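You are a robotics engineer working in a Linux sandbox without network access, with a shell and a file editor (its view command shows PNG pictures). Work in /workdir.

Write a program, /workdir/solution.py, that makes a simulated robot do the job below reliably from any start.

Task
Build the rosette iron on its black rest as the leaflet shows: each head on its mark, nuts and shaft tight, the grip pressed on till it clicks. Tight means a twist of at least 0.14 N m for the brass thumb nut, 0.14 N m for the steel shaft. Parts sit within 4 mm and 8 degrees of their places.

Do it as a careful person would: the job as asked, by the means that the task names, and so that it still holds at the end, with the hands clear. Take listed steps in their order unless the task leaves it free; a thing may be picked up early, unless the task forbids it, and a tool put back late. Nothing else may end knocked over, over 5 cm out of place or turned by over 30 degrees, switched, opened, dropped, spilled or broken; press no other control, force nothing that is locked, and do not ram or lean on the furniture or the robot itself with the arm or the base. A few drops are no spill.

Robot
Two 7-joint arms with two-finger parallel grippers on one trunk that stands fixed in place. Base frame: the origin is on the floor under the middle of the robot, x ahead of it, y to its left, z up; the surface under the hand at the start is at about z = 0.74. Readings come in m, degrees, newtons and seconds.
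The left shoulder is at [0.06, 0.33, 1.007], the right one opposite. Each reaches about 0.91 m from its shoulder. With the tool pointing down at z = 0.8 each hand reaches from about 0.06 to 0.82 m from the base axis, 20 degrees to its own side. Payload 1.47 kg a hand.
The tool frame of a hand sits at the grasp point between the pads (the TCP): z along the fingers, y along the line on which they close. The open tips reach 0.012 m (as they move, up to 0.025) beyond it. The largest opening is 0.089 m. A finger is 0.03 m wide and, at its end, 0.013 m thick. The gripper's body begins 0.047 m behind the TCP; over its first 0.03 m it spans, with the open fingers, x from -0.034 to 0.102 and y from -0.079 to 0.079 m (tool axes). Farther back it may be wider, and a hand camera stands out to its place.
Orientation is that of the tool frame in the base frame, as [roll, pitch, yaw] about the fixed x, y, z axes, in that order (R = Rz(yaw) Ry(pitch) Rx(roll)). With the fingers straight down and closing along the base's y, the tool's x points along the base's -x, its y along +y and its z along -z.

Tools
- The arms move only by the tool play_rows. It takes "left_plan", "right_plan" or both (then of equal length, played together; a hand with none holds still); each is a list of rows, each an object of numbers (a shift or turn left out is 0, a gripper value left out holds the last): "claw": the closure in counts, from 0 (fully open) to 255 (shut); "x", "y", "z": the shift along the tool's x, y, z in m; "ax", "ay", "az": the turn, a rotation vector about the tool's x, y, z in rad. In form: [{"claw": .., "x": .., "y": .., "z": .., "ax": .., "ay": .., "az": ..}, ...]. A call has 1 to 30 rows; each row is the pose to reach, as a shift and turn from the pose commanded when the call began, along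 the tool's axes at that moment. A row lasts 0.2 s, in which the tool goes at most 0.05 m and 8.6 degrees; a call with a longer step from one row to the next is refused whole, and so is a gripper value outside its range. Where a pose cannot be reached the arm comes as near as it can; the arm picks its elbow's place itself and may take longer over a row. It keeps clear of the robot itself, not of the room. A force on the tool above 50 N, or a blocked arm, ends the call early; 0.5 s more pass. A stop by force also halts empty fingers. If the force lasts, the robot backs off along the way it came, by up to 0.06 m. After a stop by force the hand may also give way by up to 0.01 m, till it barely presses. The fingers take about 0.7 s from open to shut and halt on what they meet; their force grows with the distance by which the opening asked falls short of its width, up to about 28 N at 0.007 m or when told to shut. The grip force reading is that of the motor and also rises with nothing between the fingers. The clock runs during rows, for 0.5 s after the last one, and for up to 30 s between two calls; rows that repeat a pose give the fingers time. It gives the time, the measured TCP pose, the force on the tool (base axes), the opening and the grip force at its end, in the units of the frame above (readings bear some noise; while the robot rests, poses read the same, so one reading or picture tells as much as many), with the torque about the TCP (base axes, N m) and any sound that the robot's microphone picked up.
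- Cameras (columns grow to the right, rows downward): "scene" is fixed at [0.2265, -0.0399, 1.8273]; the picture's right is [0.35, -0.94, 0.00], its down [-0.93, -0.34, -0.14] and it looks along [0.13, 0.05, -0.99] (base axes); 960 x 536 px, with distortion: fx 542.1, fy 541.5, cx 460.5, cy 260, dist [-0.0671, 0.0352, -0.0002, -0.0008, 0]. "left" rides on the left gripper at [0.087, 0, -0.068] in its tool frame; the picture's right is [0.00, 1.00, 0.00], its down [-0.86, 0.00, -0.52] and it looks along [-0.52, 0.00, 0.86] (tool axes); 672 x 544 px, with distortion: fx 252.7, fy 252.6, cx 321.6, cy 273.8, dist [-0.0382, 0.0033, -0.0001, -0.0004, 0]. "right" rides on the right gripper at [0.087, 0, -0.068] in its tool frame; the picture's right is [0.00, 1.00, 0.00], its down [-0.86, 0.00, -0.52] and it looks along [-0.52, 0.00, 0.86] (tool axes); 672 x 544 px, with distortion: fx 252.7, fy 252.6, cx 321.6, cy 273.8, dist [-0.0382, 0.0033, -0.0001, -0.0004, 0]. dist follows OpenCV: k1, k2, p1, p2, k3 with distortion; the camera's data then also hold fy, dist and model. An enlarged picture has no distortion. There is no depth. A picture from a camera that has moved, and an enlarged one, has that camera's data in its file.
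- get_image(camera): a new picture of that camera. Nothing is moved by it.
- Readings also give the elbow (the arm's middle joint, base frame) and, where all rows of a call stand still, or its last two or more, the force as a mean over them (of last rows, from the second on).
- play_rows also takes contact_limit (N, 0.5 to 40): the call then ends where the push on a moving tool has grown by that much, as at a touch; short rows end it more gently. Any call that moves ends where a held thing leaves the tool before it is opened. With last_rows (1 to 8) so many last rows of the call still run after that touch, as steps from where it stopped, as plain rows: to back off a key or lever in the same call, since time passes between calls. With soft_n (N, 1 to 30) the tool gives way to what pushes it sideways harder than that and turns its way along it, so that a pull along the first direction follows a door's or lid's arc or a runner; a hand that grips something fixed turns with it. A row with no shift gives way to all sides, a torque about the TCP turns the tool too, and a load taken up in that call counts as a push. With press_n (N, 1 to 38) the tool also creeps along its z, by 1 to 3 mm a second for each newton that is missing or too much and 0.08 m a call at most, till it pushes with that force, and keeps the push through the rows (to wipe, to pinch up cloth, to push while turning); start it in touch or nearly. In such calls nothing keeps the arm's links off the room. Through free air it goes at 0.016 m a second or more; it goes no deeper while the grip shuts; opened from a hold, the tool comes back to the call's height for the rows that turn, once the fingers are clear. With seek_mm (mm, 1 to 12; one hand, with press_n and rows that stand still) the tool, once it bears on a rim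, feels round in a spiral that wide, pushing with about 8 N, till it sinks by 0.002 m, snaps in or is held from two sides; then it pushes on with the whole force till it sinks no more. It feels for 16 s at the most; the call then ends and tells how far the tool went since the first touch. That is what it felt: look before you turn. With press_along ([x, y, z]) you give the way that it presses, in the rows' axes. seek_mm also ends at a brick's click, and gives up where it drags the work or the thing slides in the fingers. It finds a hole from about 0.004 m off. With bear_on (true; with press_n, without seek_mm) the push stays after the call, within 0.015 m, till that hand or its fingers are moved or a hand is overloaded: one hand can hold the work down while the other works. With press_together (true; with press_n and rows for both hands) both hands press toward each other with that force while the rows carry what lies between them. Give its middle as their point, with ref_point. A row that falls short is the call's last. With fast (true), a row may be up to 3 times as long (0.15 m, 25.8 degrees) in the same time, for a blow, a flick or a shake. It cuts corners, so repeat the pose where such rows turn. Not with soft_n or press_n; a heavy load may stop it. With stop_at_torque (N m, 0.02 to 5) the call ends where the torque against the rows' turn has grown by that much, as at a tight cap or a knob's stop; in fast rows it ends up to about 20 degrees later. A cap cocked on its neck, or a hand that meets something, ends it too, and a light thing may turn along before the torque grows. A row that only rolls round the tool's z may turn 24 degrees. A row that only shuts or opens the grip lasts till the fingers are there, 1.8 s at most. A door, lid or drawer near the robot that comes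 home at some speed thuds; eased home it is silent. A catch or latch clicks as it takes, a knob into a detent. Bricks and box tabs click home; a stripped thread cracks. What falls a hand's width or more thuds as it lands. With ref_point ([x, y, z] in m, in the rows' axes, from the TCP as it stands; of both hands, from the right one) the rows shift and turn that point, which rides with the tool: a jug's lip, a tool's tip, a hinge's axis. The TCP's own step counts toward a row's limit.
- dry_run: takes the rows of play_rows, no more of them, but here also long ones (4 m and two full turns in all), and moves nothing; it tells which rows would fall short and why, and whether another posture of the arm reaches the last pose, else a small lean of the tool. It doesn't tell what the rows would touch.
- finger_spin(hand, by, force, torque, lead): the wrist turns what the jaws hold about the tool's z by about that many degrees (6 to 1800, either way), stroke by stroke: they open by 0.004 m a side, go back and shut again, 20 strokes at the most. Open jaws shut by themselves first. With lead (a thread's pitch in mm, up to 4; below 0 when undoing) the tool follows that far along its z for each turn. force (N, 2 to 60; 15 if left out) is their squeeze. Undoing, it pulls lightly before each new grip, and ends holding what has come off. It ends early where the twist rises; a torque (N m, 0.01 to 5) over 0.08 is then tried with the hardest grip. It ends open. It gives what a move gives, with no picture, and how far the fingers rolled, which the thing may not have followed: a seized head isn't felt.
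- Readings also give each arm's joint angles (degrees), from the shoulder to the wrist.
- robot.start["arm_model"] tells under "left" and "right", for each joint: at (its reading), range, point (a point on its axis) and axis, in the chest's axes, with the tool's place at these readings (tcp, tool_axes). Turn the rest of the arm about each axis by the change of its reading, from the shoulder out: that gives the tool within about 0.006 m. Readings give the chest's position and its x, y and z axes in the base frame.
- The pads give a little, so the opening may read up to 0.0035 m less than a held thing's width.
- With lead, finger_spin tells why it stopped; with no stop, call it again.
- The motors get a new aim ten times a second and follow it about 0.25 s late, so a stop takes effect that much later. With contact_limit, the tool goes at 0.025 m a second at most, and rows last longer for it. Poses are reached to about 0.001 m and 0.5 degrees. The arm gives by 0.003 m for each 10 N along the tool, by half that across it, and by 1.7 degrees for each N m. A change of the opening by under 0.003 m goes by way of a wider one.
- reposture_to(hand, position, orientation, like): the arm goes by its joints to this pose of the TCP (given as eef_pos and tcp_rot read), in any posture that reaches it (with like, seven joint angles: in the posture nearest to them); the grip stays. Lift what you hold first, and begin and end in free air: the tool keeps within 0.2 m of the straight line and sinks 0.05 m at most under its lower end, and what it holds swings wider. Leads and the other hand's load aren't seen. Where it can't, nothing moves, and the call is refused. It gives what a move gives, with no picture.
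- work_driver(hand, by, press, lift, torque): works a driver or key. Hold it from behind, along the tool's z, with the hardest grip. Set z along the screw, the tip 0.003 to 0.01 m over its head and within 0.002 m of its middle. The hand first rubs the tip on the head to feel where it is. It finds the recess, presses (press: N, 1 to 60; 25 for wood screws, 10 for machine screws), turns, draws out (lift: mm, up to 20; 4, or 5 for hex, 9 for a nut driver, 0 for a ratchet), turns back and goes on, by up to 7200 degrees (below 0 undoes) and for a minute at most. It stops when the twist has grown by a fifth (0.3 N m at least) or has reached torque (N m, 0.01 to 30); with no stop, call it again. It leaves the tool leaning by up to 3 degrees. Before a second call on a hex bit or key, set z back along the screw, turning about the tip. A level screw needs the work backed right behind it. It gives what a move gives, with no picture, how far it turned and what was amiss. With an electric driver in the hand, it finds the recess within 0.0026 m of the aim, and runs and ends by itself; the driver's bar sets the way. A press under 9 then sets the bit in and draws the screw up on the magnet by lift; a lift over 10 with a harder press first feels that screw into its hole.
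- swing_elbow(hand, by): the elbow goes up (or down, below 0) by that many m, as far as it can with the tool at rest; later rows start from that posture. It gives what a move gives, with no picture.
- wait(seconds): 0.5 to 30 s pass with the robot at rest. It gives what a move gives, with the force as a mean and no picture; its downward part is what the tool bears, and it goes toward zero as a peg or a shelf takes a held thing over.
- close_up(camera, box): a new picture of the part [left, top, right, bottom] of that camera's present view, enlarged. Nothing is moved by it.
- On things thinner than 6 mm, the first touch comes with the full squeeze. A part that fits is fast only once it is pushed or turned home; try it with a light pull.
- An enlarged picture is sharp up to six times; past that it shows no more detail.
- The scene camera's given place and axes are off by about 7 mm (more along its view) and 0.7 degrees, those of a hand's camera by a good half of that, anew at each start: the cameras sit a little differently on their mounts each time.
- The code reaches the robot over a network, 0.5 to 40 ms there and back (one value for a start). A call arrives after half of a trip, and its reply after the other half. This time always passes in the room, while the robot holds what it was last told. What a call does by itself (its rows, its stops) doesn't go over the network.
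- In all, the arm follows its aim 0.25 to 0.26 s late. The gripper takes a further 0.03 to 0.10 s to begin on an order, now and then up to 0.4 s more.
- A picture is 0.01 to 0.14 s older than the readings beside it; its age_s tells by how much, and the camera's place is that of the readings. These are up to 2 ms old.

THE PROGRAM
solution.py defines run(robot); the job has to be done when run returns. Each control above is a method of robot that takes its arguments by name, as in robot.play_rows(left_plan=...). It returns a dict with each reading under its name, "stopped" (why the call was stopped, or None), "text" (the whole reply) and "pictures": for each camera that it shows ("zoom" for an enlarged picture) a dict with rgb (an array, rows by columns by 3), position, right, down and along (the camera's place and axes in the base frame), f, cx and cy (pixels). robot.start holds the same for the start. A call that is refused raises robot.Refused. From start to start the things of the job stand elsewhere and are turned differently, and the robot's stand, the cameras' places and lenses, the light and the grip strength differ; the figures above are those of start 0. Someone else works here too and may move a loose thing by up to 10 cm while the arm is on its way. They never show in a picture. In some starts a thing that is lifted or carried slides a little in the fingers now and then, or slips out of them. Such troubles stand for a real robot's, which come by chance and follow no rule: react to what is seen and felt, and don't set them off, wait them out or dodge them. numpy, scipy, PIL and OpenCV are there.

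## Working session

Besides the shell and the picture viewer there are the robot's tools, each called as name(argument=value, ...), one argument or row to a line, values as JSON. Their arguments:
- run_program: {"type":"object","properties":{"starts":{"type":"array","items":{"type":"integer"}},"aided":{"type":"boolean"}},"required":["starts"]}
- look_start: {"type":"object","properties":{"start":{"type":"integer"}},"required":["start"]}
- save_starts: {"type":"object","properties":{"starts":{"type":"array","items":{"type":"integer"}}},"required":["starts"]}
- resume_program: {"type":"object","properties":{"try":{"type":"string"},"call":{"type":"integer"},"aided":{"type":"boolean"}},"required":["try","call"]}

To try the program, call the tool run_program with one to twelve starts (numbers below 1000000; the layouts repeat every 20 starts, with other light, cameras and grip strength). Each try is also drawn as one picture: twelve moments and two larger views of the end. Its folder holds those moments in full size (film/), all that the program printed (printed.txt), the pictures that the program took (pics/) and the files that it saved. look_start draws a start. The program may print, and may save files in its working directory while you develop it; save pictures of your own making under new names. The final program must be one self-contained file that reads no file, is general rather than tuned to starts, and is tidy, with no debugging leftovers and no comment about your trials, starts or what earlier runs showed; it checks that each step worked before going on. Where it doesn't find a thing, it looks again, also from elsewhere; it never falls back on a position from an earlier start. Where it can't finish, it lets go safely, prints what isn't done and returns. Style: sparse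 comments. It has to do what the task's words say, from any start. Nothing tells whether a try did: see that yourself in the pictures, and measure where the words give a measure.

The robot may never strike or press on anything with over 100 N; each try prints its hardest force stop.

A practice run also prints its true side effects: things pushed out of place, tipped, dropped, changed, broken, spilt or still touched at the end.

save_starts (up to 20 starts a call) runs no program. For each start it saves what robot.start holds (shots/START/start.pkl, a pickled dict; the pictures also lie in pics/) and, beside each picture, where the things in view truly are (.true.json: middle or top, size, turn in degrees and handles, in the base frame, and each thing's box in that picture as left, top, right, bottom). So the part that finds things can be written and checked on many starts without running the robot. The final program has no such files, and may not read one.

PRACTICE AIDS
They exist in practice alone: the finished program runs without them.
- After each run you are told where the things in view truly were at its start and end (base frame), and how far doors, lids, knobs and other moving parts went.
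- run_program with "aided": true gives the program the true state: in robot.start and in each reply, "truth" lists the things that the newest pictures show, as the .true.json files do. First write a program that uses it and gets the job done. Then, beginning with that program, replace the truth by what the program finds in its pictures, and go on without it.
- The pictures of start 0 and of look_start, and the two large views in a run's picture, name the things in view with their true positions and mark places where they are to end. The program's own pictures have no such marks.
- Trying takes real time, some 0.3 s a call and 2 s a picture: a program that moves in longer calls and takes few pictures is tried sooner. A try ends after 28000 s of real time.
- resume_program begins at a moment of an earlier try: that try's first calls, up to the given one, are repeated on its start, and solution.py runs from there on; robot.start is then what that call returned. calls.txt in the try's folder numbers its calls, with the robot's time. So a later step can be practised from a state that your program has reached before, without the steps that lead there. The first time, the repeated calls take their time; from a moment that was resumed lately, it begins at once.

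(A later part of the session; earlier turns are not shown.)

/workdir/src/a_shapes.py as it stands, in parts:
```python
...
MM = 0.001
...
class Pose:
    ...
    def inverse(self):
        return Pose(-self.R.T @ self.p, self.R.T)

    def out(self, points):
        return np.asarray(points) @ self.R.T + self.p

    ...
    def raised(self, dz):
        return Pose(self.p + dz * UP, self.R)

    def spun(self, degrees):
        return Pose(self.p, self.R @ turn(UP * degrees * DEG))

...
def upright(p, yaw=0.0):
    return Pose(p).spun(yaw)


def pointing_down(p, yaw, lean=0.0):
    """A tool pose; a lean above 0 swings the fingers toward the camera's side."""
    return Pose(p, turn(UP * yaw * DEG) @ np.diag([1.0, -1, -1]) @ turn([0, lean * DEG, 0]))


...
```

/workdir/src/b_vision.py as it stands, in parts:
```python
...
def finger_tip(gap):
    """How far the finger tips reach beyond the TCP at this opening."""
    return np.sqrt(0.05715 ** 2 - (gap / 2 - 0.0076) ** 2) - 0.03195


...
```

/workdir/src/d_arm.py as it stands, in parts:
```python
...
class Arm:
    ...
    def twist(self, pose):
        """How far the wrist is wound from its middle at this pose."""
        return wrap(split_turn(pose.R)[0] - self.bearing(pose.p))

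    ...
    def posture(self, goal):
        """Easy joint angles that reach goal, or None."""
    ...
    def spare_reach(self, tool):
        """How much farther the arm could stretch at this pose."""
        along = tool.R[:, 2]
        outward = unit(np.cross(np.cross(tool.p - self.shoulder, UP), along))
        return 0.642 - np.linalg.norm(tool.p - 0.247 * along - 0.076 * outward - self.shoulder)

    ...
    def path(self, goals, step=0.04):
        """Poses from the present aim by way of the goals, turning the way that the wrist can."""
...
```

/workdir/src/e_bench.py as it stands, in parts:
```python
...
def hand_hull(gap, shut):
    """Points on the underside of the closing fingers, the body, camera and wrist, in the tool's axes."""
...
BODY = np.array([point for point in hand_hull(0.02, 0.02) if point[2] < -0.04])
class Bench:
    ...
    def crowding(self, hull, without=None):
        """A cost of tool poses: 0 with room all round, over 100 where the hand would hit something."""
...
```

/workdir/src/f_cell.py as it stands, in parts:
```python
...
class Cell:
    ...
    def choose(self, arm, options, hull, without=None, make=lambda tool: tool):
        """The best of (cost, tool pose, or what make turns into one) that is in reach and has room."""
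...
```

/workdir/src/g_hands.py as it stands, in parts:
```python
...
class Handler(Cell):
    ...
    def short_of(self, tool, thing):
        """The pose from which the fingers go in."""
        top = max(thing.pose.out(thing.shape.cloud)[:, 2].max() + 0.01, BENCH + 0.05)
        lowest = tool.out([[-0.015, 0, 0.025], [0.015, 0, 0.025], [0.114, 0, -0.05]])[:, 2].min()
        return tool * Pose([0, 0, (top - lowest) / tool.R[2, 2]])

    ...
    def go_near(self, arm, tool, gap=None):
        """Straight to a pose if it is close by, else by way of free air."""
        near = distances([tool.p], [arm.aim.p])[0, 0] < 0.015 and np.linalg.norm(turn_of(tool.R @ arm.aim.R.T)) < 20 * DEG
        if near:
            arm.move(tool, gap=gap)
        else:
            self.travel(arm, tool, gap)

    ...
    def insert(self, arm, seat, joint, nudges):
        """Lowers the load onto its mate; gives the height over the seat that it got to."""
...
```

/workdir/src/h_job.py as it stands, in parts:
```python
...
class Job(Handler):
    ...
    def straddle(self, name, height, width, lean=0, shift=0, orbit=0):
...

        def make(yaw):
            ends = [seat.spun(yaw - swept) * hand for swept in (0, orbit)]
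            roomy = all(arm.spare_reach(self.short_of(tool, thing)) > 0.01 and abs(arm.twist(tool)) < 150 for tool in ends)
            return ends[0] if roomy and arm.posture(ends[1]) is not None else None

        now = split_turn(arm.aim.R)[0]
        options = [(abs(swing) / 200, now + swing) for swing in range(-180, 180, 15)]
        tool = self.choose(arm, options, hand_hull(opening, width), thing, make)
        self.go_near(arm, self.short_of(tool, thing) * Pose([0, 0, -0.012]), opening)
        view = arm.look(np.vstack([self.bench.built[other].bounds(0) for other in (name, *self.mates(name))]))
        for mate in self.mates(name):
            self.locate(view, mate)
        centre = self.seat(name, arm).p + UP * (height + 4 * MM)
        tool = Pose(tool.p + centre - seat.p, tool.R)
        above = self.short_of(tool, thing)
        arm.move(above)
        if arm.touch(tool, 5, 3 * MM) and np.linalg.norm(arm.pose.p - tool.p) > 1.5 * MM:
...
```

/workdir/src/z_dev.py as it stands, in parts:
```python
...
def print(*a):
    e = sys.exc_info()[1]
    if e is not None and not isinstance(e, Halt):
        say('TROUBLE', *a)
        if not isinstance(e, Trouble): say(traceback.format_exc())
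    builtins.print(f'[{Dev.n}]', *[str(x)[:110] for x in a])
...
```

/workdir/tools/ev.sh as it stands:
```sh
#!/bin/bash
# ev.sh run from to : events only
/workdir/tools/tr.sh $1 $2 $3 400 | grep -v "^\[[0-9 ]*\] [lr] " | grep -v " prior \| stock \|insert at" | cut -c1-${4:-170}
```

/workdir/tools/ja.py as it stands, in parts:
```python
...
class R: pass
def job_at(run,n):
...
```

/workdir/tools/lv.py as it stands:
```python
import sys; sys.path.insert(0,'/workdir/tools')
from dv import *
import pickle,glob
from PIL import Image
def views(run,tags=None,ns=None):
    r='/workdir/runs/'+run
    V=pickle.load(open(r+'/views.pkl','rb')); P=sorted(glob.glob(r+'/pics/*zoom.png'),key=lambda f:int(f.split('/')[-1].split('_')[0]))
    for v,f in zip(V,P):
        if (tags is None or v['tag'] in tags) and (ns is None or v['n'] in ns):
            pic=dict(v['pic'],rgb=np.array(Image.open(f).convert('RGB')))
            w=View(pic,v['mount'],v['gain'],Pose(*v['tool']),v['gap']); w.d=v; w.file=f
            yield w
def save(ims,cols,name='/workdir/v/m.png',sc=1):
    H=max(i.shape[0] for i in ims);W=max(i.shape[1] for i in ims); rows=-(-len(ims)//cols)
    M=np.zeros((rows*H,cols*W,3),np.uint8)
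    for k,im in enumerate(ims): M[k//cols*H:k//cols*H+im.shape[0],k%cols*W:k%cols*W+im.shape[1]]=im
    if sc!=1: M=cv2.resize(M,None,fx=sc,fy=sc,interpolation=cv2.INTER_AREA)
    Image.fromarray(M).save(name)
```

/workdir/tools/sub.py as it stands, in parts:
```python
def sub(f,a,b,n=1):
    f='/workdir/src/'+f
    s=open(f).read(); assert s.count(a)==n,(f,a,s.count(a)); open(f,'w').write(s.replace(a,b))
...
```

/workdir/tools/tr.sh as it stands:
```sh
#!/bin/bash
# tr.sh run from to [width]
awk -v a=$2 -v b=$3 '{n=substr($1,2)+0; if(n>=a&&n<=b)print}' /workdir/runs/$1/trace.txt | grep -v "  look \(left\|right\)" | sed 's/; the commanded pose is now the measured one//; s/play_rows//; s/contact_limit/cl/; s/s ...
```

run_program(
  starts=[25,29],
  aided=true,
)

```text
start 25: the program ran to its end; ended at 1194 s after 623 calls; force stops 0; side effects: none; picture: runs/017_start25/film.png
truly, at the start (base frame, m): star head middle [0.547, 0.169, 0.773], turned -99.0 degrees; heart head middle [0.455, 0.345, 0.778], turned 71.0 degrees; wheel head middle [0.579, 0.404, 0.773], turned -1.0 degrees; flower head middle [0.363, 0.539, 0.773], turned -103.0 degrees; steel cross middle [0.573, 0.057, 0.759], turned -169.0 degrees; copper splash guard middle [0.439, -0.112, 0.753], turned 48.0 degrees; brass thumb nut middle [0.631, -0.275, 0.746], turned 37.0 degrees; brass thumb nut middle [0.576, -0.189, 0.754], turned -19.0 degrees; brass thumb nut middle [0.638, -0.112, 0.746], turned 28.0 degrees; brass thumb nut middle [0.361, -0.052, 0.754], turned -86.0 degrees; steel shaft middle [0.552, -0.103, 0.799], turned -91.0 degrees; wooden grip middle [0.266, 0.006, 0.782], turned 81.0 degrees; green drying board middle [0.452, -0.114, 0.759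], turned -91.0 degrees; green silicone mat middle [0.404, 0.353, 0.742], turned -85.0 degrees; black iron rest middle [0.4, 0.14, 0.746], turned -90.0 degrees; yellow mould pin middle [0.496, -0.355, 0.78], turned -90.0 degrees
truly, at the end (base frame, m): star head middle [0.364, 0.179, 0.782], turned -93.0 degrees; heart head middle [0.356, 0.101, 0.782], turned -91.0 degrees; wheel head middle [0.441, 0.101, 0.782], turned -3.0 degrees; flower head middle [0.44, 0.181, 0.782], turned -153.0 degrees; steel cross middle [0.401, 0.141, 0.81], turned -180.0 degrees; copper splash guard middle [0.439, -0.112, 0.753], turned 48.0 degrees; brass thumb nut middle [0.44, 0.181, 0.805], turned 74.0 degrees; brass thumb nut middle [0.361, 0.101, 0.805], turned -9.0 degrees; brass thumb nut middle [0.441, 0.101, 0.805], turned 38.0 degrees; brass thumb nut middle [0.361, 0.179, 0.805], turned -84.0 degrees; steel shaft middle [0.401, 0.141, 0.864], turned -54.0 degrees; wooden grip middle [0.266, 0.006, 0.782], turned 81.0 degrees; yellow mould pin middle [0.496, -0.355, 0.78], turned -90.0 degrees; short mould wall middle [0.422, -0.375, 0.779], turned -90.0 degrees; yellow mould pin middle [0.496, -0.405, 0.78], turned -90.0 degrees; yellow mould pin middle [0.496, -0.455, 0.78], turned -90.0 degrees
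[491] the shaft tight: the right hand has no room or reach there
[502] the shaft tight: the left hand has no room or reach there
[511] the shaft tight: the left hand has no room or reach there
[521] the shaft tight: the right hand has no room or reach there
[530] the shaft tight: the right hand has no room or reach there
[542] the shaft tight: the left hand has no room or reach there
[551] the shaft tight: the left hand has no room or reach there
[561] the shaft tight: the right hand has no room or reach there
[570] the shaft tight: the right hand has no room or reach there
[581] the shaft tight: the left hand has no room or reach there
[590] the shaft tight: the left hand has no room or reach there
[601] the shaft tight: the right hand has no room or reach there
[610] the shaft tight: the right hand has no room or reach there
[621] the shaft tight: the left hand has no room or reach there
[623] Not done: the shaft tight; the guard on the shaft; the grip on the shaft; the grip pressed home.
[623] t 1194.1 calls 623 cpu 100

start 29: the program ran to its end; ended at 1310 s after 706 calls; force stops 0; side effects: none; picture: runs/017_start29/film.png
truly, at the start (base frame, m): star head middle [0.654, 0.317, 0.773], turned -98.0 degrees; heart head middle [0.67, 0.419, 0.773], turned -102.0 degrees; wheel head middle [0.492, 0.493, 0.773], turned -102.0 degrees; flower head middle [0.438, 0.221, 0.777], turned 103.0 degrees; steel cross middle [0.514, -0.081, 0.763], turned -17.0 degrees; copper splash guard middle [0.389, -0.235, 0.752], turned 169.0 degrees; brass thumb nut middle [0.391, 0.004, 0.746], turned 13.0 degrees; brass thumb nut middle [0.489, -0.324, 0.746], turned -118.0 degrees; brass thumb nut middle [0.721, -0.153, 0.746], turned 88.0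 degrees; brass thumb nut middle [0.735, -0.243, 0.746], turned -17.0 degrees; steel shaft middle [0.635, -0.143, 0.799], turned -90.0 degrees; wooden grip middle [0.633, 0.176, 0.782], turned 11.0 degrees; green silicone mat middle [0.51, 0.325, 0.742], turned -90.0 degrees; black iron rest middle [0.5, 0.09, 0.746], turned -90.0 degrees; green drying board middle [0.535, -0.155, 0.759], turned -90.0 degrees
truly, at the end (base frame, m): star head middle [0.462, 0.127, 0.782], turned -165.0 degrees; heart head middle [0.456, 0.051, 0.782], turned -93.0 degrees; wheel head middle [0.541, 0.051, 0.782], turned -138.0 degrees; flower head middle [0.54, 0.131, 0.782], turned 148.0 degrees; steel cross middle [0.501, 0.09, 0.81], turned 0.0 degrees; copper splash guard middle [0.389, -0.235, 0.752], turned 169.0 degrees; brass thumb nut middle [0.462, 0.13, 0.805], turned 20.0 degrees; brass thumb nut middle [0.54, 0.131, 0.805], turned -93.0 degrees; brass thumb nut middle [0.461, 0.051, 0.805], turned 120.0 degrees; brass thumb nut middle [0.541, 0.051, 0.805], turned -11.0 degrees; steel shaft middle [0.501, 0.09, 0.864], turned -51.0 degrees; wooden grip middle [0.633, 0.176, 0.782], turned 11.0 degrees; long mould wall middle [0.42, -0.48, 0.779], turned -90.0 degrees; short mould wall middle [0.522, -0.425, 0.779], turned -90.0 degrees; long mould wall middle [0.47, -0.48, 0.779], turned -90.0 degrees; yellow mould pin middle [0.596, -0.406, 0.78], turned -90.0 degrees
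[247] a nut on the flower head: the fingers met something beside the nut
[250] a nut on the flower head: the nut is not where it was
[562] the shaft tight: the right hand has no room or reach there
[574] the shaft tight: the left hand has no room or reach there
[583] the shaft tight: the left hand has no room or reach there
[595] the shaft tight: the right hand has no room or reach there
[604] the shaft tight: the right hand has no room or reach there
[618] the shaft tight: the left hand has no room or reach there
[627] the shaft tight: the left hand has no room or reach there
[637] the shaft tight: the right hand has no room or reach there
[646] the shaft tight: the right hand has no room or reach there
[659] the shaft tight: the left hand has no room or reach there
[668] the shaft tight: the left hand has no room or reach there
[681] the shaft tight: the right hand has no room or reach there
[690] the shaft tight: the right hand has no room or reach there
[703] the shaft tight: the left hand has no room or reach there
[706] Not done: the shaft tight; the guard on the shaft; the grip on the shaft; the grip pressed home.
[706] t 1309.6 calls 706 cpu 121
```

```bash
cd /workdir; grep -h "HEAD\|SHAFT\|STEP\|sits\|inserted\|TROUBLE" runs/017_start25/trace.txt | cut -c1-170 | head -120
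```

```text
[47 78] STEP place flower
[59 102]   inserted flower -0.0
[62 104]   sits True flower [0.2 1.  0.1] yaw 0.0 tilt 0.1 ERR [-0.2  0.2 -0. ] tyaw 0.1 ttilt 0
[62 104] STEP place wheel
[73 128]   inserted wheel -0.2
[76 131]   sits True wheel [ 0.7  0.4 -0.1] yaw 0.2 tilt 0.1 ERR [-0.3  0.1 -0.3] tyaw -0.2 ttilt 0
[76 131] STEP place star
[87 153]   inserted star 0.3
[90 155]   sits True star [-0.3  0.3  0.2] yaw 0.0 tilt 0.1 ERR [-2.8  0.1 -0. ] tyaw 0.1 ttilt 0
[90 155] STEP place heart
[102 182]   inserted heart 0.2
[105 184]   sits True heart [ 0.4 -0.3  0.1] yaw -0.1 tilt 0.2 ERR [ 4.9  0.1 -0.1] tyaw 0.1 ttilt 0
[105 184] STEP place cross
[116 207]   inserted cross 0.1
[119 210]   sits True cross [ 0.4 -0.3  0.2] yaw 0.1 tilt 0.3 ERR [-0.9 -0.7  0.1] tyaw 0.5 ttilt 0
[119 210] STEP place star nut
[131 236]   inserted nut 6.1
[134 239]   sits True nut [ 0.9 -0.4  6.3] yaw -0.0 tilt 1.0 ERR [-0.6 -0.1  0.2] tyaw -0.0 ttilt 0
[134 239] STEP tighten_nut star nut
[160 303]   HEAD star l -25.2 [-115.0, 30.0]
[163 307]   HEAD star l -21.2 [-111.0, 58.0]
[166 312]   HEAD star l -19.1 [-109.0, 80.0]
[169 316]   HEAD star l -14.8 [-105.0, 101.0]
[172 319]   HEAD star l -11.4 [-101.0, 117.0]
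[186 351]   HEAD star l -13.8 [-104.0, -95.0]
[189 358]   HEAD star l -11.9 [-102.0, -28.0]
[192 362]   HEAD star l -6.0 [-96.0, -15.0]
[195 365]   HEAD star l -2.2 [-92.0, -6.0]
[198 368]   HEAD star l -1.5 [-91.0, -3.0]
[201 371]   HEAD star l -1.1 [-91.0, 0.0]
[208 384]   HEAD star l -2.4 [-92.0, -84.0]
[209 386] STEP place flower nut
[221 417]   inserted nut 6.0
[224 420]   sits True nut [0.2 0.  6.1] yaw -0.1 tilt 1.2 ERR [-0.2  0.2 -0. ] tyaw 0.0 ttilt 0
[224 420] STEP tighten_nut flower nut
[251 490]   HEAD flower l -14.3 [-164.0, 179.0]
[254 494]   HEAD flower l -12.8 [-163.0, -165.0]
[257 498]   HEAD flower l -12.3 [-162.0, -150.0]
[260 501]   HEAD flower l -12.2 [-162.0, -137.0]
[263 506]   HEAD flower l -9.5 [-159.0, -122.0]
[275 534]   HEAD flower l -11.5 [-161.0, 65.0]
[278 540]   HEAD flower l -10.9 [-161.0, 133.0]
[281 544]   HEAD flower l -7.2 [-157.0, 145.0]
[284 548]   HEAD flower l -4.0 [-154.0, 154.0]
[287 552]   HEAD flower l -3.5 [-153.0, 160.0]
[290 555]   HEAD flower l -3.5 [-153.0, 165.0]
[298 571]   HEAD flower l -4.5 [-154.0, 72.0]
[301 577]   HEAD flower l -3.3 [-153.0, 141.0]
[304 580]   HEAD flower l -3.1 [-153.0, 146.0]
[307 583]   HEAD flower l -2.8 [-153.0, 150.0]
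[310 586]   HEAD flower l -2.7 [-153.0, 154.0]
[313 589]   HEAD flower l -2.7 [-153.0, 158.0]
[321 605]   HEAD flower l -2.8 [-153.0, 74.0]
[322 606] STEP place heart nut
[336 639]   inserted nut 6.3
[339 641]   sits True nut [-0.7  0.4  6.2] yaw -0.2 tilt 1.2 ERR [-0.1  0.5  0.1] tyaw 0.0 ttilt 0
[339 641] STEP tighten_nut heart nut
[365 705]   HEAD heart r -4.5 [-95.0, 91.0]
[368 708]   HEAD heart r -1.8 [-92.0, 97.0]
[371 712]   HEAD heart r -1.1 [-91.0, 99.0]
[374 717]   HEAD heart r -1.1 [-91.0, 100.0]
[377 720]   HEAD heart r 0.1 [-90.0, 102.0]
[386 740]   HEAD heart r -0.9 [-91.0, -9.0]
[387 742] STEP place wheel nut
[400 771]   inserted nut 5.6
[403 773]   sits True nut [-0.8 -0.8  5.9] yaw -0.1 tilt 0.9 ERR [-0.6 -0.3 -0.2] tyaw -0.0 ttilt 0
[403 773] STEP tighten_nut wheel nut
[429 837]   HEAD wheel r -2.2 [-2.0, 142.0]
[432 840]   HEAD wheel r -1.9 [-2.0, 147.0]
[435 843]   HEAD wheel r -1.9 [-2.0, 150.0]
[438 846]   HEAD wheel r -1.8 [-2.0, 153.0]
[441 849]   HEAD wheel r -1.8 [-2.0, 157.0]
[452 870]   HEAD wheel r -3.1 [-3.0, 38.0]
[453 871] STEP place shaft
[467 897]   inserted shaft 5.5
[470 900]   sits True shaft [-0.5  0.5  5.5] yaw -0.1 tilt 0.3 ERR [-1.  -0.   0.4] tyaw -0.0 ttilt 0
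[470 900] STEP tighten_shaft shaft
[474 908]   SHAFT start [('cross', -180.0), ('shaft', -61.0)]
[490 950]   SHAFT 300.0 True [('cross', -180.0), ('shaft', -51.0)]
[491 952] TROUBLE the shaft tight: the right hand has no room or reach there
[491 952] STEP tighten_shaft shaft
[497 966]   SHAFT start [('cross', -180.0), ('shaft', -51.0)]
[501 971]   SHAFT 300.0 True [('cross', -180.0), ('shaft', -51.0)]
[502 972] TROUBLE the shaft tight: the left hand has no room or reach there
[502 972] STEP tighten_shaft shaft
[506 980]   SHAFT start [('cross', -180.0), ('shaft', -51.0)]
[510 984]   SHAFT 300.0 True [('cross', -180.0), ('shaft', -52.0)]
[511 986] TROUBLE the shaft tight: the left hand has no room or reach there
[511 986] STEP tighten_shaft shaft
[516 1000]   SHAFT start [('cross', -180.0), ('shaft', -52.0)]
[520 1005]   SHAFT 300.0 True [('cross', -180.0), ('shaft', -52.0)]
[521 1007] TROUBLE the shaft tight: the right hand has no room or reach there
[521 1007] STEP tighten_shaft shaft
[525 1015]   SHAFT start [('cross', -180.0), ('shaft', -52.0)]
[529 1019]   SHAFT 300.0 True [('cross', -180.0), ('shaft', -52.0)]
[530 1021] TROUBLE the shaft tight: the right hand has no room or reach there
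[530 1021] STEP tighten_shaft shaft
[537 1038]   SHAFT start [('cross', -180.0), ('shaft', -52.0)]
[541 1043]   SHAFT 300.0 True [('cross', -180.0), ('shaft', -52.0)]
[542 1044] TROUBLE the shaft tight: the left hand has no room or reach there
[542 1044] STEP tighten_shaft shaft
[546 1053]   SHAFT start [('cross', -180.0), ('shaft', -52.0)]
[550 1057]   SHAFT 300.0 True [('cross', -180.0), ('shaft', -53.0)]
[551 1058] TROUBLE the shaft tight: the left hand has no room or reach there
[551 1058] STEP tighten_shaft shaft
[556 1073]   SHAFT start [('cross', -180.0), ('shaft', -53.0)]
[560 1078]   SHAFT 300.0 True [('cross', -180.0), ('shaft', -53.0)]
[561 1080] TROUBLE the shaft tight: the right hand has no room or reach there
[561 1080] STEP tighten_shaft shaft
[565 1088]   SHAFT start [('cross', -180.0), ('shaft', -53.0)]
[569 1091]   SHAFT 300.0 True [('cross', -180.0), ('shaft', -53.0)]
[570 1093] TROUBLE the shaft tight: the right hand has no room or reach there
[570 1093] STEP tighten_shaft shaft
[576 1109]   SHAFT start [('cross', -180.0), ('shaft', -53.0)]
[580 1114]   SHAFT 300.0 True [('cross', 180.0), ('shaft', -54.0)]
[581 1116] TROUBLE the shaft tight: the left hand has no room or reach there
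[581 1116] STEP tighten_shaft shaft
[585 1124]   SHAFT start [('cross', 180.0), ('shaft', -54.0)]
[589 1128]   SHAFT 300.0 True [('cross', 180.0), ('shaft', -54.0)]
[590 1130] TROUBLE the shaft tight: the left hand has no room or reach there
```

```bash
cd /workdir && tools/tr.sh 017_start25 134 209 230; grep -h "HEAD" runs/017_start29/trace.txt | cut -c1-170
```

```text
[134 239] sits True nut [ 0.9 -0.4 6.3] yaw -0.0 tilt 1.0 ERR [-0.6 -0.1 0.2] tyaw -0.0 ttilt 0
[134 239] DONE star nut cpu 49
[134 239] STEP tighten_nut star nut
[135 240] l 3 [360.2 179.1 863.3] [179.7, 0.0, -75.0] F [-0.9, 1.4, -0.4] Mz -0.03 gap 0.031 q [32, -17, -6, 152, -2, 44, -47] 
[136 240] locate star True [358.3 180.1 748.8] yaw 72.0 tilt 0.1 score 0.36 ERR [-3.8 0.1 -0.2] tyaw 0.0 ttilt 0
[137 241] l 3 [358.7 179.3 851.6] [179.7, 0.0, -75.0] F [1.0, -0.7, 0.4] Mz -0.02 gap 0.031 q [32, -15, -6, 154, -2, 42, -47] 
[138 243] l 8 {'cl': 5} [359. 179.5 828.5] [179.7, 0.0, -75.0] F [0.6, 0.5, 0.9] Mz -0.01 gap 0.031 q [32, -11, -6, 155, -2, 37, -47] 
[139 246] l 11 [358.5 179.2 827.9] [179.8, 0.0, 120.8] F [0.3, 0.9, -0.5] Mz 0.01 gap 0.031 q [8, -12, 20, 155, 7, 36, 143] 
[140 250] l 16 {'stop_at_torque': 0.1} [360.6 179.2 827.3] [-179.9, 0.2, -176.6] F [0.6, 0.0, 3.6] Mz -0.01 gap 0.0204 q [43, -12, -17, 155, -6, 36, -146] 
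[141 251] l 2 [358.3 178.6 827.2] [-179.9, 0.2, -176.6] F [0.0, 0.4, 0.3] Mz -0.01 gap 0.0312 q [43, -12, -17, 155, -6, 36, -145] 
[142 255] l 15 [358.4 179.3 828.3] [179.8, -0.1, 120.7] F [-0.8, 0.2, -0.9] Mz 0.01 gap 0.0312 q [6, -12, 22, 155, 7, 37, 142] 
[143 259] l 16 {'stop_at_torque': 0.1} [358.9 179. 826.8] [179.9, 0.3, -177.0] F [-0.8, -0.9, 4.1] Mz 0.0 gap 0.0208 q [42, -12, -16, 155, -6, 36, -146] 
[144 260] l 2 [358.4 179.7 827.7] [179.8, 0.2, -176.9] F [0.4, -0.5, 0.3] Mz -0.02 gap 0.0314 q [42, -12, -16, 155, -6, 36, -146] 
[145 263] l 15 [358.6 180.2 828.1] [180.0, 0.1, 120.6] F [-0.1, 0.3, 0.9] Mz 0.01 gap 0.0314 q [5, -13, 23, 155, 8, 37, 141] 
[146 267] l 16 {'stop_at_torque': 0.1} [360.5 179.1 827.4] [-179.9, 0.2, -177.1] F [3.5, 0.3, 2.9] Mz 0.01 gap 0.0213 q [41, -12, -15, 155, -5, 36, -147] 
[147 268] l 2 [358.7 179.5 828. ] [-179.9, 0.1, -177.1] F [-0.1, 0.3, 0.2] Mz 0.01 gap 0.0312 q [41, -12, -15, 155, -5, 36, -146] 
[148 272] l 15 [358.8 180. 828.7] [-180.0, -0.2, 120.6] F [-0.6, 0.2, 0.1] Mz 0.01 gap 0.0312 q [4, -12, 23, 155, 8, 37, 142] 
[149 276] l 16 {'stop_at_torque': 0.1} [358.8 179.3 827.7] [180.0, 0.2, -176.8] F [-1.4, 2.4, 5.6] Mz 0.04 gap 0.0215 q [37, -12, -11, 155, -4, 36, -147] 
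[150 277] l 2 [358.9 179.3 827.7] [180.0, 0.2, -176.9] F [-0.3, -0.2, 0.2] Mz 0.03 gap 0.0313 q [37, -12, -11, 155, -4, 36, -147] 
[151 280] l 15 [357.8 179. 827.8] [-179.9, -0.1, 120.5] F [-0.5, -0.4, -0.1] Mz 0.01 gap 0.0313 q [4, -13, 24, 155, 8, 37, 141] 
[152 284] l 16 {'stop_at_torque': 0.1} [359.5 180.1 827.6] [180.0, 0.1, -176.7] F [-2.4, 1.3, 4.6] Mz 0.01 gap 0.0203 q [37, -12, -11, 155, -4, 36, -147] 
[153 286] l 2 [359.5 180.1 827.6] [-179.9, 0.1, -176.7] F [-0.1, 0.7, -0.6] Mz 0.01 gap 0.0304 q [37, -12, -11, 155, -4, 36, -148] 
[154 289] l 15 [358.8 180.1 827.9] [-180.0, -0.3, 120.3] F [-0.3, 0.4, -0.4] Mz -0.01 gap 0.0304 q [4, -12, 24, 155, 8, 37, 141] 
[155 293] l 16 {'stop_at_torque': 0.1} [359. 179.2 826.9] [179.9, 0.3, -177.2] F [0.4, 2.0, 4.4] Mz 0.01 gap 0.0202 q [37, -12, -10, 155, -4, 36, -148] 
[156 294] l 2 [357.9 179.7 827.9] [179.9, 0.2, -176.8] F [0.0, -0.6, 0.2] Mz -0.01 gap 0.0305 q [37, -12, -10, 155, -4, 36, -147] 
[157 298] l 15 [358.7 180. 828.9] [179.8, -0.1, 120.4] F [0.2, 0.8, 0.5] Mz -0.01 gap 0.0305 q [0, -13, 27, 155, 10, 37, 140] 
[158 302] l 16 {'stop_at_torque': 0.1} [359.5 179.3 826.6] [-179.8, 0.1, -176.6] F [-0.8, 0.9, 3.1] Mz -0.01 gap 0.0211 q [34, -11, -8, 155, -3, 36, -148] 
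[159 303] l 2 [358.3 179.4 827.1] [-179.8, 0.2, -177.1] F [-0.2, -0.6, -1.1] Mz -0.01 gap 0.0311 q [35, -12, -8, 155, -3, 36, -148] 
[160 303] HEAD star l -25.2 [-115.0, 30.0]
[161 306] l 11 [359.3 179.1 828.2] [-179.9, 0.1, -149.9] F [-0.4, 0.0, 0.7] Mz 0.02 gap 0.0212 q [31, -12, -5, 155, -2, 36, -122] 
[162 307] l 2 [359.3 179.1 828.3] [-179.9, 0.1, -150.0] F [-0.9, -0.6, -0.3] Mz -0.01 gap 0.0311 q [31, -12, -5, 155, -2, 36, -122] 
[163 307] HEAD star l -21.2 [-111.0, 58.0]
[164 311] l 10 [358.8 179. 828.3] [-179.9, 0.3, -127.8] F [0.4, -0.4, 1.4] Mz -0.02 gap 0.0209 q [29, -12, -2, 155, -1, 36, -100] 
[165 312] l 2 [358.9 179. 828.4] [-179.9, 0.3, -127.8] F [-0.6, 0.0, 0.1] Mz 0.0 gap 0.0311 q [29, -12, -2, 155, -1, 36, -100] 
[166 312] HEAD star l -19.1 [-109.0, 80.0]
[167 315] l 9 [358.3 179.6 828.3] [179.9, 0.1, -107.0] F [0.2, -1.1, 0.5] Mz 0.02 gap 0.0209 q [26, -12, 0, 155, 0, 36, -80] 
[168 316] l 2 [358.3 179.7 828.3] [179.9, 0.1, -107.0] F [0.2, 0.4, 0.6] Mz 0.02 gap 0.0308 q [26, -12, 0, 155, 0, 36, -80] 
[169 316] HEAD star l -14.8 [-105.0, 101.0]
[170 318] l 8 [358.6 180.2 828.5] [-179.8, 0.0, -90.9] F [1.2, -1.5, 0.2] Mz 0.0 gap 0.0208 q [24, -12, 2, 155, 1, 36, -65] 
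[171 319] l 2 [358.1 180.4 828.2] [-179.8, 0.0, -90.4] F [0.5, 0.3, 0.0] Mz -0.03 gap 0.0306 q [24, -12, 2, 156, 1, 36, -64] 
[172 319] HEAD star l -11.4 [-101.0, 117.0]
[173 322] l 7 [359.5 180.9 828.3] [-179.9, 0.0, -77.6] F [0.2, 0.2, 4.2] Mz 0.0 gap 0.0204 q [23, -12, 4, 155, 1, 36, -52] 
[174 323] l 2 [358.8 181.3 827.8] [-179.9, 0.0, -77.6] F [0.3, -0.3, 0.4] Mz 0.0 gap 0.0313 q [23, -12, 4, 155, 1, 36, -52] 
[175 324] l 3 [358.9 181.3 827.8] [-179.9, 0.0, -68.7] F [0.1, -0.2, 0.5] Mz 0.01 gap 0.0313 q [22, -12, 5, 155, 2, 36, -43] 
[176 331] l 29 {'stop_at_torque': 0.2} [359.9 180.2 827.5] [-179.9, 0.1, -176.6] F [0.3, 0.3, 4.4] Mz 0.03 gap 0.021 q [34, -12, -8, 155, -2, 36, -148] 
[177 332] l 2 [358.8 180.5 828.6] [-179.9, 0.1, -176.7] F [0.2, -0.1, 0.0] Mz 0.01 gap 0.0311 q [34, -12, -8, 155, -3, 36, -148] 
[178 334] l 7 [359. 181. 827.7] [-180.0, 0.2, -68.5] F [0.5, -0.8, -0.1] Mz 0.02 gap 0.0311 q [21, -12, 6, 155, 2, 36, -43] 
[179 340] l 29 {'stop_at_torque': 0.2} [359.9 180.2 827.4] [-179.8, 0.3, -176.2] F [0.0, -1.5, 3.9] Mz 0.1 gap 0.0213 q [33, -12, -7, 155, -2, 36, -148] 
[180 342] l 2 [359.3 181.5 827.3] [180.0, -0.2, -176.8] F [0.4, 0.6, 0.4] Mz -0.01 gap 0.031 q [33, -12, -7, 155, -2, 36, -149] 
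[181 343] l 7 [358.6 181.8 827.9] [-180.0, 0.1, -68.4] F [-0.6, -0.4, -0.2] Mz 0.01 gap 0.031 q [21, -12, 6, 155, 2, 36, -43] 
[182 347] l 29 {'stop_at_torque': 0.2} [359.7 180.2 827.4] [-179.8, -0.1, -94.1] F [-0.4, -1.1, 0.7] Mz -0.03 gap 0.0203 q [24, -12, 3, 155, 1, 36, -68] stop 10 : the torque grew by the amount asked
[183 348] l 2 [359.7 180.2 827.4] [-179.8, -0.1, -94.1] F [-1.0, -1.0, -0.3] Mz 0.02 gap 0.0309 q [24, -12, 3, 155, 1, 36, -68] 
[184 350] l 16 {'stop_at_torque': 0.2} [359.4 181.1 828.5] [-179.7, -0.1, -96.6] F [0.1, -0.5, -0.3] Mz -0.07 gap 0.0206 q [24, -12, 3, 156, 1, 36, -71] stop 6 : the torque grew by the amount asked
[185 351] l 2 [359.5 181.1 828.5] [-179.7, -0.1, -96.6] F [0.0, 0.2, 0.1] Mz -0.03 gap 0.0308 q [24, -12, 3, 156, 1, 36, -71] 
[186 351] HEAD star l -13.8 [-104.0, -95.0]
[187 357] l 21 [358.9 180.2 828.2] [179.7, -0.4, -26.6] F [-3.6, -2.8, 6.7] Mz 0.0 gap 0.0204 q [16, -12, 11, 156, 4, 36, -3] 
[188 358] l 2 [358.9 181.8 828.6] [-180.0, -0.4, -26.5] F [0.5, 0.3, -1.4] Mz 0.0 gap 0.0308 q [16, -12, 11, 156, 4, 36, -3] 
[189 358] HEAD star l -11.9 [-102.0, -28.0]
[190 360] l 7 [359.1 180.1 827.5] [179.6, -0.3, -13.2] F [-0.8, 0.8, 0.1] Mz -0.01 gap 0.0206 q [14, -12, 13, 156, 5, 36, 10] 
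[191 362] l 2 [359.2 179.9 827.5] [-179.9, -0.4, -13.2] F [0.6, -0.9, -0.9] Mz 0.0 gap 0.0309 q [14, -12, 13, 155, 4, 36, 10] 
[192 362] HEAD star l -6.0 [-96.0, -15.0]
[193 364] l 5 [358.5 179.4 827.8] [179.8, -0.4, -5.7] F [0.6, -0.3, 0.5] Mz 0.0 gap 0.0203 q [13, -12, 14, 156, 5, 36, 17] 
[194 365] l 2 [358.5 179.5 827.8] [179.8, -0.4, -5.7] F [0.2, -0.1, -0.9] Mz 0.03 gap 0.0305 q [13, -12, 14, 156, 5, 36, 17] 
[195 365] HEAD star l -2.2 [-92.0, -6.0]
[196 367] l 4 [358.7 179.2 827.8] [179.9, -0.4, -2.2] F [-0.4, -0.8, 0.1] Mz 0.0 gap 0.0205 q [13, -12, 15, 155, 5, 36, 21] 
[197 368] l 2 [358.7 179.2 827.8] [179.9, -0.4, -1.7] F [0.2, 0.5, -0.7] Mz 0.05 gap 0.0308 q [13, -12, 15, 155, 5, 36, 22] 
[198 368] HEAD star l -1.5 [-91.0, -3.0]
[199 370] l 4 [358.8 179.2 827.8] [179.9, -0.4, 0.9] F [0.2, 0.2, -1.0] Mz -0.03 gap 0.0204 q [12, -12, 15, 155, 5, 36, 24] 
[200 371] l 2 [358.7 179. 827.8] [179.9, -0.4, 0.9] F [0.9, 0.2, 0.4] Mz 0.01 gap 0.0309 q [12, -12, 15, 155, 5, 36, 24] 
[201 371] HEAD star l -1.1 [-91.0, 0.0]
[202 372] l 3 [358.5 179. 827.8] [179.8, -0.4, 3.5] F [0.2, -0.2, -0.5] Mz 0.0 gap 0.0205 q [12, -12, 15, 156, 6, 36, 26] 
[203 374] l 2 [358.5 179. 827.8] [179.8, -0.4, 3.5] F [-0.4, 1.2, 0.0] Mz 0.0 gap 0.0304 q [12, -12, 15, 156, 5, 36, 26] 
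[204 380] l 29 {'stop_at_torque': 0.2} [360.3 179.3 827.2] [-179.8, -0.2, -83.0] F [-1.6, -0.2, -0.2] Mz -0.05 gap 0.0204 q [22, -11, 5, 155, 2, 36, -58] stop 25 : the torque grew by the amount asked
[205 382] l 2 [360.5 179.4 827.2] [-179.8, -0.2, -82.9] F [-1.1, -0.6, -0.8] Mz 0.02 gap 0.0305 q [22, -11, 5, 155, 2, 36, -58] 
[206 383] l 16 {'stop_at_torque': 0.2} [359.6 178.7 828.7] [-179.7, -0.3, -85.4] F [0.8, 0.9, 0.7] Mz -0.06 gap 0.0205 q [22, -12, 5, 155, 2, 36, -60] stop 6 : the torque grew by the amount asked
[207 384] l 2 [359.7 178.7 828.7] [-179.7, -0.3, -85.4] F [0.3, 1.0, 0.2] Mz -0.02 gap 0.0308 q [22, -12, 5, 155, 2, 36, -60] 
[208 384] HEAD star l -2.4 [-92.0, -84.0]
[209 386] l 4 [360.7 178.7 857.7] [-179.7, -0.3, -85.4] F [0.4, 0.3, -0.3] Mz 0.02 gap 0.0308 q [22, -16, 4, 153, 2, 42, -60] 
[209 386] DONE star nut cpu 54
[209 386] STEP place flower nut
[213 372]   HEAD star l -14.1 [-176.0, 129.0]
[216 376]   HEAD star l -3.2 [-165.0, 144.0]
[219 380]   HEAD star l -3.0 [-165.0, 149.0]
[222 383]   HEAD star l -2.7 [-165.0, 153.0]
[225 386]   HEAD star l -2.2 [-164.0, 158.0]
[236 410]   HEAD star l -2.4 [-164.0, 20.0]
[293 559]   HEAD flower l -3.5 [147.0, 11.0]
[296 562]   HEAD flower l -2.5 [147.0, 15.0]
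[299 565]   HEAD flower l -1.6 [148.0, 19.0]
[302 568]   HEAD flower l -1.4 [149.0, 22.0]
[305 571]   HEAD flower l 0.4 [150.0, 24.0]
[314 590]   HEAD flower l -2.3 [148.0, -94.0]
[385 724]   HEAD wheel r -13.0 [-148.0, 94.0]
[388 728]   HEAD wheel r -12.3 [-147.0, 108.0]
[391 732]   HEAD wheel r -6.2 [-141.0, 122.0]
[394 735]   HEAD wheel r -6.2 [-141.0, 129.0]
[397 738]   HEAD wheel r -5.6 [-141.0, 137.0]
[408 762]   HEAD wheel r -7.1 [-142.0, -15.0]
[411 769]   HEAD wheel r -7.0 [-142.0, 54.0]
[414 772]   HEAD wheel r -6.8 [-142.0, 62.0]
[417 775]   HEAD wheel r -6.4 [-141.0, 71.0]
[420 778]   HEAD wheel r -6.1 [-141.0, 79.0]
[423 782]   HEAD wheel r -4.9 [-140.0, 87.0]
[430 797]   HEAD wheel r -3.4 [-138.0, -11.0]
[475 904]   HEAD heart r -6.2 [-96.0, -137.0]
[478 908]   HEAD heart r -6.0 [-96.0, -129.0]
[481 912]   HEAD heart r -3.7 [-94.0, -124.0]
[484 916]   HEAD heart r -0.9 [-91.0, -120.0]
[487 921]   HEAD heart r -1.3 [-91.0, -118.0]
[498 944]   HEAD heart r -3.5 [-94.0, 120.0]
```

```bash
cd /workdir && cat > /tmp/t1.py <<'E'
import sys; sys.path.insert(0,'/workdir/tools')
from ja import *
j=job_at('017_start25',490)
name='shaft'; thing=j.bench.built[name]
for arm in j.arms:
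  for lean,shift in ((-36,7*MM),(36,-7*MM)):
    height,width,orbit=4*MM,23*MM,54
    hand = pointing_down([0, 0, 0], 0, lean) * Pose(np.array([shift, 0, 4 * MM - finger_tip(width)]) - arm.jaws)
    opening, seat = width + 0.01, j.seat(name, arm).raised(height + 4 * MM)
    cr=j.bench.crowding(hand_hull(opening,width),thing)
    print(arm.hand,lean)
    for yaw in range(-180,180,30):
        ends = [seat.spun(yaw - swept) * hand for swept in (0, orbit)]
        print('  ',yaw,[round(arm.spare_reach(j.short_of(t,thing)),3) for t in ends],[round(arm.twist(t)) for t in ends],[arm.posture(t) is not None for t in ends],round(cr(ends[0])), (j.short_of(ends[0],thing).p-ends[0].p).round(3), ends[0].R[:,2].round(2))
E
python3 /tmp/t1.py
```

```text
left -36
   -180 [np.float64(0.452), np.float64(0.465)] [-150, 154] [True, True] 146 [-0.091  0.     0.126] [ 0.59  0.   -0.81]
   -150 [np.float64(0.337), np.float64(0.509)] [-119, -175] [True, True] 146 [-0.079 -0.046  0.126] [ 0.51  0.29 -0.81]
   -120 [np.float64(0.217), np.float64(0.431)] [-88, -143] [True, True] 146 [-0.046 -0.079  0.126] [ 0.29  0.51 -0.81]
   -90 [np.float64(0.116), np.float64(0.313)] [-59, -113] [True, True] 146 [ 0.    -0.091  0.126] [-0.    0.59 -0.81]
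   -60 [np.float64(0.051), np.float64(0.195)] [-30, -82] [True, True] 146 [ 0.046 -0.079  0.126] [-0.29  0.51 -0.81]
   -30 [np.float64(0.027), np.float64(0.1)] [-1, -53] [True, True] 146 [ 0.079 -0.046  0.126] [-0.51  0.29 -0.81]
   0 [np.float64(0.048), np.float64(0.043)] [28, -24] [True, True] 146 [0.091 0.    0.126] [-0.59  0.   -0.81]
   30 [np.float64(0.111), np.float64(0.028)] [57, 5] [True, True] 145 [0.079 0.046 0.126] [-0.51 -0.29 -0.81]
   60 [np.float64(0.21), np.float64(0.057)] [86, 34] [True, True] 145 [0.046 0.079 0.126] [-0.29 -0.51 -0.81]
   90 [np.float64(0.329), np.float64(0.128)] [117, 63] [True, True] 146 [0.    0.091 0.126] [-0.   -0.59 -0.81]
   120 [np.float64(0.445), np.float64(0.233)] [148, 92] [True, True] 146 [-0.046  0.079  0.126] [ 0.29 -0.51 -0.81]
   150 [np.float64(0.512), np.float64(0.353)] [179, 123] [True, True] 146 [-0.079  0.046  0.126] [ 0.51 -0.29 -0.81]
left 36
   -180 [np.float64(0.048), np.float64(0.043)] [-152, 156] [True, True] 146 [0.091 0.    0.126] [-0.59 -0.   -0.81]
   -150 [np.float64(0.111), np.float64(0.028)] [-123, -175] [True, True] 145 [0.079 0.046 0.126] [-0.51 -0.29 -0.81]
   -120 [np.float64(0.21), np.float64(0.057)] [-94, -146] [True, True] 145 [0.046 0.079 0.126] [-0.29 -0.51 -0.81]
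   -90 [np.float64(0.329), np.float64(0.128)] [-63, -117] [True, True] 146 [0.    0.091 0.126] [ 0.   -0.59 -0.81]
   -60 [np.float64(0.445), np.float64(0.233)] [-32, -88] [True, True] 146 [-0.046  0.079  0.126] [ 0.29 -0.51 -0.81]
   -30 [np.float64(0.512), np.float64(0.353)] [-1, -57] [True, True] 146 [-0.079  0.046  0.126] [ 0.51 -0.29 -0.81]
   0 [np.float64(0.452), np.float64(0.465)] [30, -26] [True, True] 146 [-0.091  0.     0.126] [ 0.59  0.   -0.81]
   30 [np.float64(0.337), np.float64(0.509)] [61, 5] [True, True] 146 [-0.079 -0.046  0.126] [ 0.51  0.29 -0.81]
   60 [np.float64(0.217), np.float64(0.431)] [92, 37] [True, True] 146 [-0.046 -0.079  0.126] [ 0.29  0.51 -0.81]
   90 [np.float64(0.116), np.float64(0.313)] [121, 67] [True, True] 146 [ 0.    -0.091  0.126] [ 0.    0.59 -0.81]
   120 [np.float64(0.051), np.float64(0.195)] [150, 98] [True, True] 146 [ 0.046 -0.079  0.126] [-0.29  0.51 -0.81]
   150 [np.float64(0.027), np.float64(0.1)] [179, 127] [True, True] 146 [ 0.079 -0.046  0.126] [-0.51  0.29 -0.81]
right -36
   -180 [np.float64(0.212), np.float64(-0.015)] [124, 70] [True, True] 146 [-0.091  0.     0.126] [ 0.59  0.   -0.81]
   -150 [np.float64(0.32), np.float64(0.108)] [155, 100] [True, True] 146 [-0.079 -0.046  0.126] [ 0.51  0.29 -0.81]
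   -120 [np.float64(0.353), np.float64(0.237)] [-174, 130] [True, True] 146 [-0.046 -0.079  0.126] [ 0.29  0.51 -0.81]
   -90 [np.float64(0.284), np.float64(0.335)] [-143, 161] [True, True] 146 [ 0.    -0.091  0.126] [-0.    0.59 -0.81]
   -60 [np.float64(0.162), np.float64(0.347)] [-113, -168] [True, True] 146 [ 0.046 -0.079  0.126] [-0.29  0.51 -0.81]
   -30 [np.float64(0.033), np.float64(0.262)] [-82, -137] [True, True] 146 [ 0.079 -0.046  0.126] [-0.51  0.29 -0.81]
   0 [np.float64(-0.074), np.float64(0.136)] [-53, -106] [True, True] 146 [0.091 0.    0.126] [-0.59  0.   -0.81]
   30 [np.float64(-0.14), np.float64(0.009)] [-23, -76] [False, True] 145 [0.079 0.046 0.126] [-0.51 -0.29 -0.81]
   60 [np.float64(-0.156), np.float64(-0.091)] [6, -47] [False, True] 145 [0.046 0.079 0.126] [-0.29 -0.51 -0.81]
   90 [np.float64(-0.12), np.float64(-0.148)] [35, -18] [False, False] 146 [0.    0.091 0.126] [-0.   -0.59 -0.81]
   120 [np.float64(-0.037), np.float64(-0.153)] [64, 11] [True, False] 146 [-0.046  0.079  0.126] [ 0.29 -0.51 -0.81]
   150 [np.float64(0.082), np.float64(-0.107)] [94, 41] [True, True] 146 [-0.079  0.046  0.126] [ 0.51 -0.29 -0.81]
right 36
   -180 [np.float64(-0.074), np.float64(0.136)] [127, 74] [True, True] 146 [0.091 0.    0.126] [-0.59 -0.   -0.81]
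   -150 [np.float64(-0.14), np.float64(0.009)] [157, 104] [False, True] 145 [0.079 0.046 0.126] [-0.51 -0.29 -0.81]
   -120 [np.float64(-0.156), np.float64(-0.091)] [-174, 133] [False, True] 145 [0.046 0.079 0.126] [-0.29 -0.51 -0.81]
   -90 [np.float64(-0.12), np.float64(-0.148)] [-145, 162] [False, False] 146 [0.    0.091 0.126] [ 0.   -0.59 -0.81]
   -60 [np.float64(-0.037), np.float64(-0.153)] [-116, -169] [True, False] 146 [-0.046  0.079  0.126] [ 0.29 -0.51 -0.81]
   -30 [np.float64(0.082), np.float64(-0.107)] [-86, -139] [True, True] 146 [-0.079  0.046  0.126] [ 0.51 -0.29 -0.81]
   0 [np.float64(0.212), np.float64(-0.015)] [-56, -110] [True, True] 146 [-0.091  0.     0.126] [ 0.59  0.   -0.81]
   30 [np.float64(0.32), np.float64(0.108)] [-25, -80] [True, True] 146 [-0.079 -0.046  0.126] [ 0.51  0.29 -0.81]
   60 [np.float64(0.353), np.float64(0.237)] [6, -50] [True, True] 146 [-0.046 -0.079  0.126] [ 0.29  0.51 -0.81]
   90 [np.float64(0.284), np.float64(0.335)] [37, -19] [True, True] 146 [ 0.    -0.091  0.126] [ 0.    0.59 -0.81]
   120 [np.float64(0.162), np.float64(0.347)] [67, 12] [True, True] 146 [ 0.046 -0.079  0.126] [-0.29  0.51 -0.81]
   150 [np.float64(0.033), np.float64(0.262)] [98, 43] [True, True] 146 [ 0.079 -0.046  0.126] [-0.51  0.29 -0.81]
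```

```bash
cd /workdir && python3 - <<'E'
import sys; sys.path.insert(0,'tools')
from sub import *
sub('h_job.py', """        tool = self.choose(arm, options, hand_hull(opening, width), thing, make)
        self.go_near(arm, self.short_of(tool, thing) * Pose([0, 0, -0.012]), opening)""",
"""        swept = [(hand.inverse() * upright([0, 0, 0], -share * orbit) * hand).out(BODY) for share in (0, 0.33, 0.67, 1)]
        tool = self.choose(arm, options, np.vstack(swept), thing, make)
        self.go_near(arm, self.short_of(tool, thing) * Pose([0, 0, -0.012]), opening)""")
sub('h_job.py', "ends = [seat.spun(yaw - swept) * hand for swept in (0, orbit)]", "ends = [seat.spun(yaw - way) * hand for way in (0, orbit)]")
E
grep -n "margin = np.where" src/e_bench.py; tools/ev.sh 017_start29 236 262 200; tools/tr.sh 017_start29 243 250
```

```text
115:        margin = np.where(hull[:, 2] > 0.015, MM, 4 * MM)
[236 410] HEAD star l -2.4 [-164.0, 20.0]
[238 413] DONE star nut cpu 50
[238 413] STEP place flower nut
[243 423] measure nut [ 489.4 -323.4 739.9] yaw 60.4 tilt 0.0 score 0.54 ERR [ 0.4 0.6 -0.1] tyaw -0.0 ttilt 0
[247 437] TROUBLE a nut on the flower head: the fingers met something beside the nut
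[247 437] STEP place flower nut
[250 453] TROUBLE a nut on the flower head: the nut is not where it was
[250 453] STEP place flower nut
[255 460] measure nut [ 574.6 -347.8 739.6] yaw 119.7 tilt 0.0 score 0.55 ERR [ 0.6 0.2 -0.4] tyaw 0.0 ttilt 0
[259 473] picked right nut [-9.2 -0. 27.9] yaw -29.8 tilt 180.0 lean 0
[261 478] hold nut [-9.7 0.4 27.6] yaw -29.8 tilt 179.5 score 1.68 ERR [-0.4 1.2 -0.1] tyaw -0.0 ttilt 1
[261 478] locate flower True [540.3 131.7 749.1] yaw 59.7 tilt 0.1 score 0.45 ERR [0.4 0.7 0.1] tyaw 0.3 ttilt 0
[243 423] measure nut [ 489.4 -323.4 739.9] yaw 60.4 tilt 0.0 score 0.54 ERR [ 0.4 0.6 -0.1] tyaw -0.0 ttilt 0
[244 431] r 10 [ 490.2 -323.8 818.6] [-180.0, 0.0, 90.4] F [-0.2, 1.2, 0.0] Mz 0.0 gap 0.0355 q [-13, 7, 13, 136, -3, 37, -88] 
[245 432] r 2 [ 489.5 -322.6 813.9] [-180.0, 0.1, 90.4] F [0.5, -0.4, 0.1] Mz -0.05 gap 0.0355 q [-12, 7, 13, 137, -3, 36, -87] 
[246 435] r 12 {'cl': 4} [ 489.9 -322.7 764.5] [-180.0, 0.0, 90.4] F [0.6, -0.9, 0.1] Mz -0.05 gap 0.0361 q [-12, 15, 12, 137, -7, 28, -85] stop 12 : TOUCH got
[247 437] r 5 [ 488.9 -323.9 815.9] [179.9, 0.1, 90.4] F [-0.3, 0.7, -0.3] Mz 0.01 gap 0.0355 q [-13, 7, 13, 137, -3, 36, -88] 
[247 437] TROUBLE a nut on the flower head: the fingers met something beside the nut
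[247 437] STEP place flower nut
[248 452] r 10 [ 616.8 -480.9 950.9] [-179.9, -0.1, 90.4] F [0.2, 0.1, 0.3] Mz 0.0 gap 0.0355 q [-20, 22, 6, 92, -2, 67, -104] 
[249 453] r 2 [ 614.5 -476.7 952.6] [-179.9, -0.1, 90.4] F [-0.1, 0.8, -0.1] Mz -0.03 gap 0.0355 q [-20, 21, 6, 92, -2, 67, -104] 
[250 453] stock None 0 nut 0.721 -0.152 t0 3.05, nut 0.734 -0.242 t0 3.00, nut 0.489 -0.323 t0 2.80, guard 0.390 -0.234 t13 1.53, grip 0.634 0.177 t0 1.41, nut 0.576 -0.348 t0 2.94
[250 453] TROUBLE a nut on the flower head: the nut is not where it was
[250 453] STEP place flower nut
```

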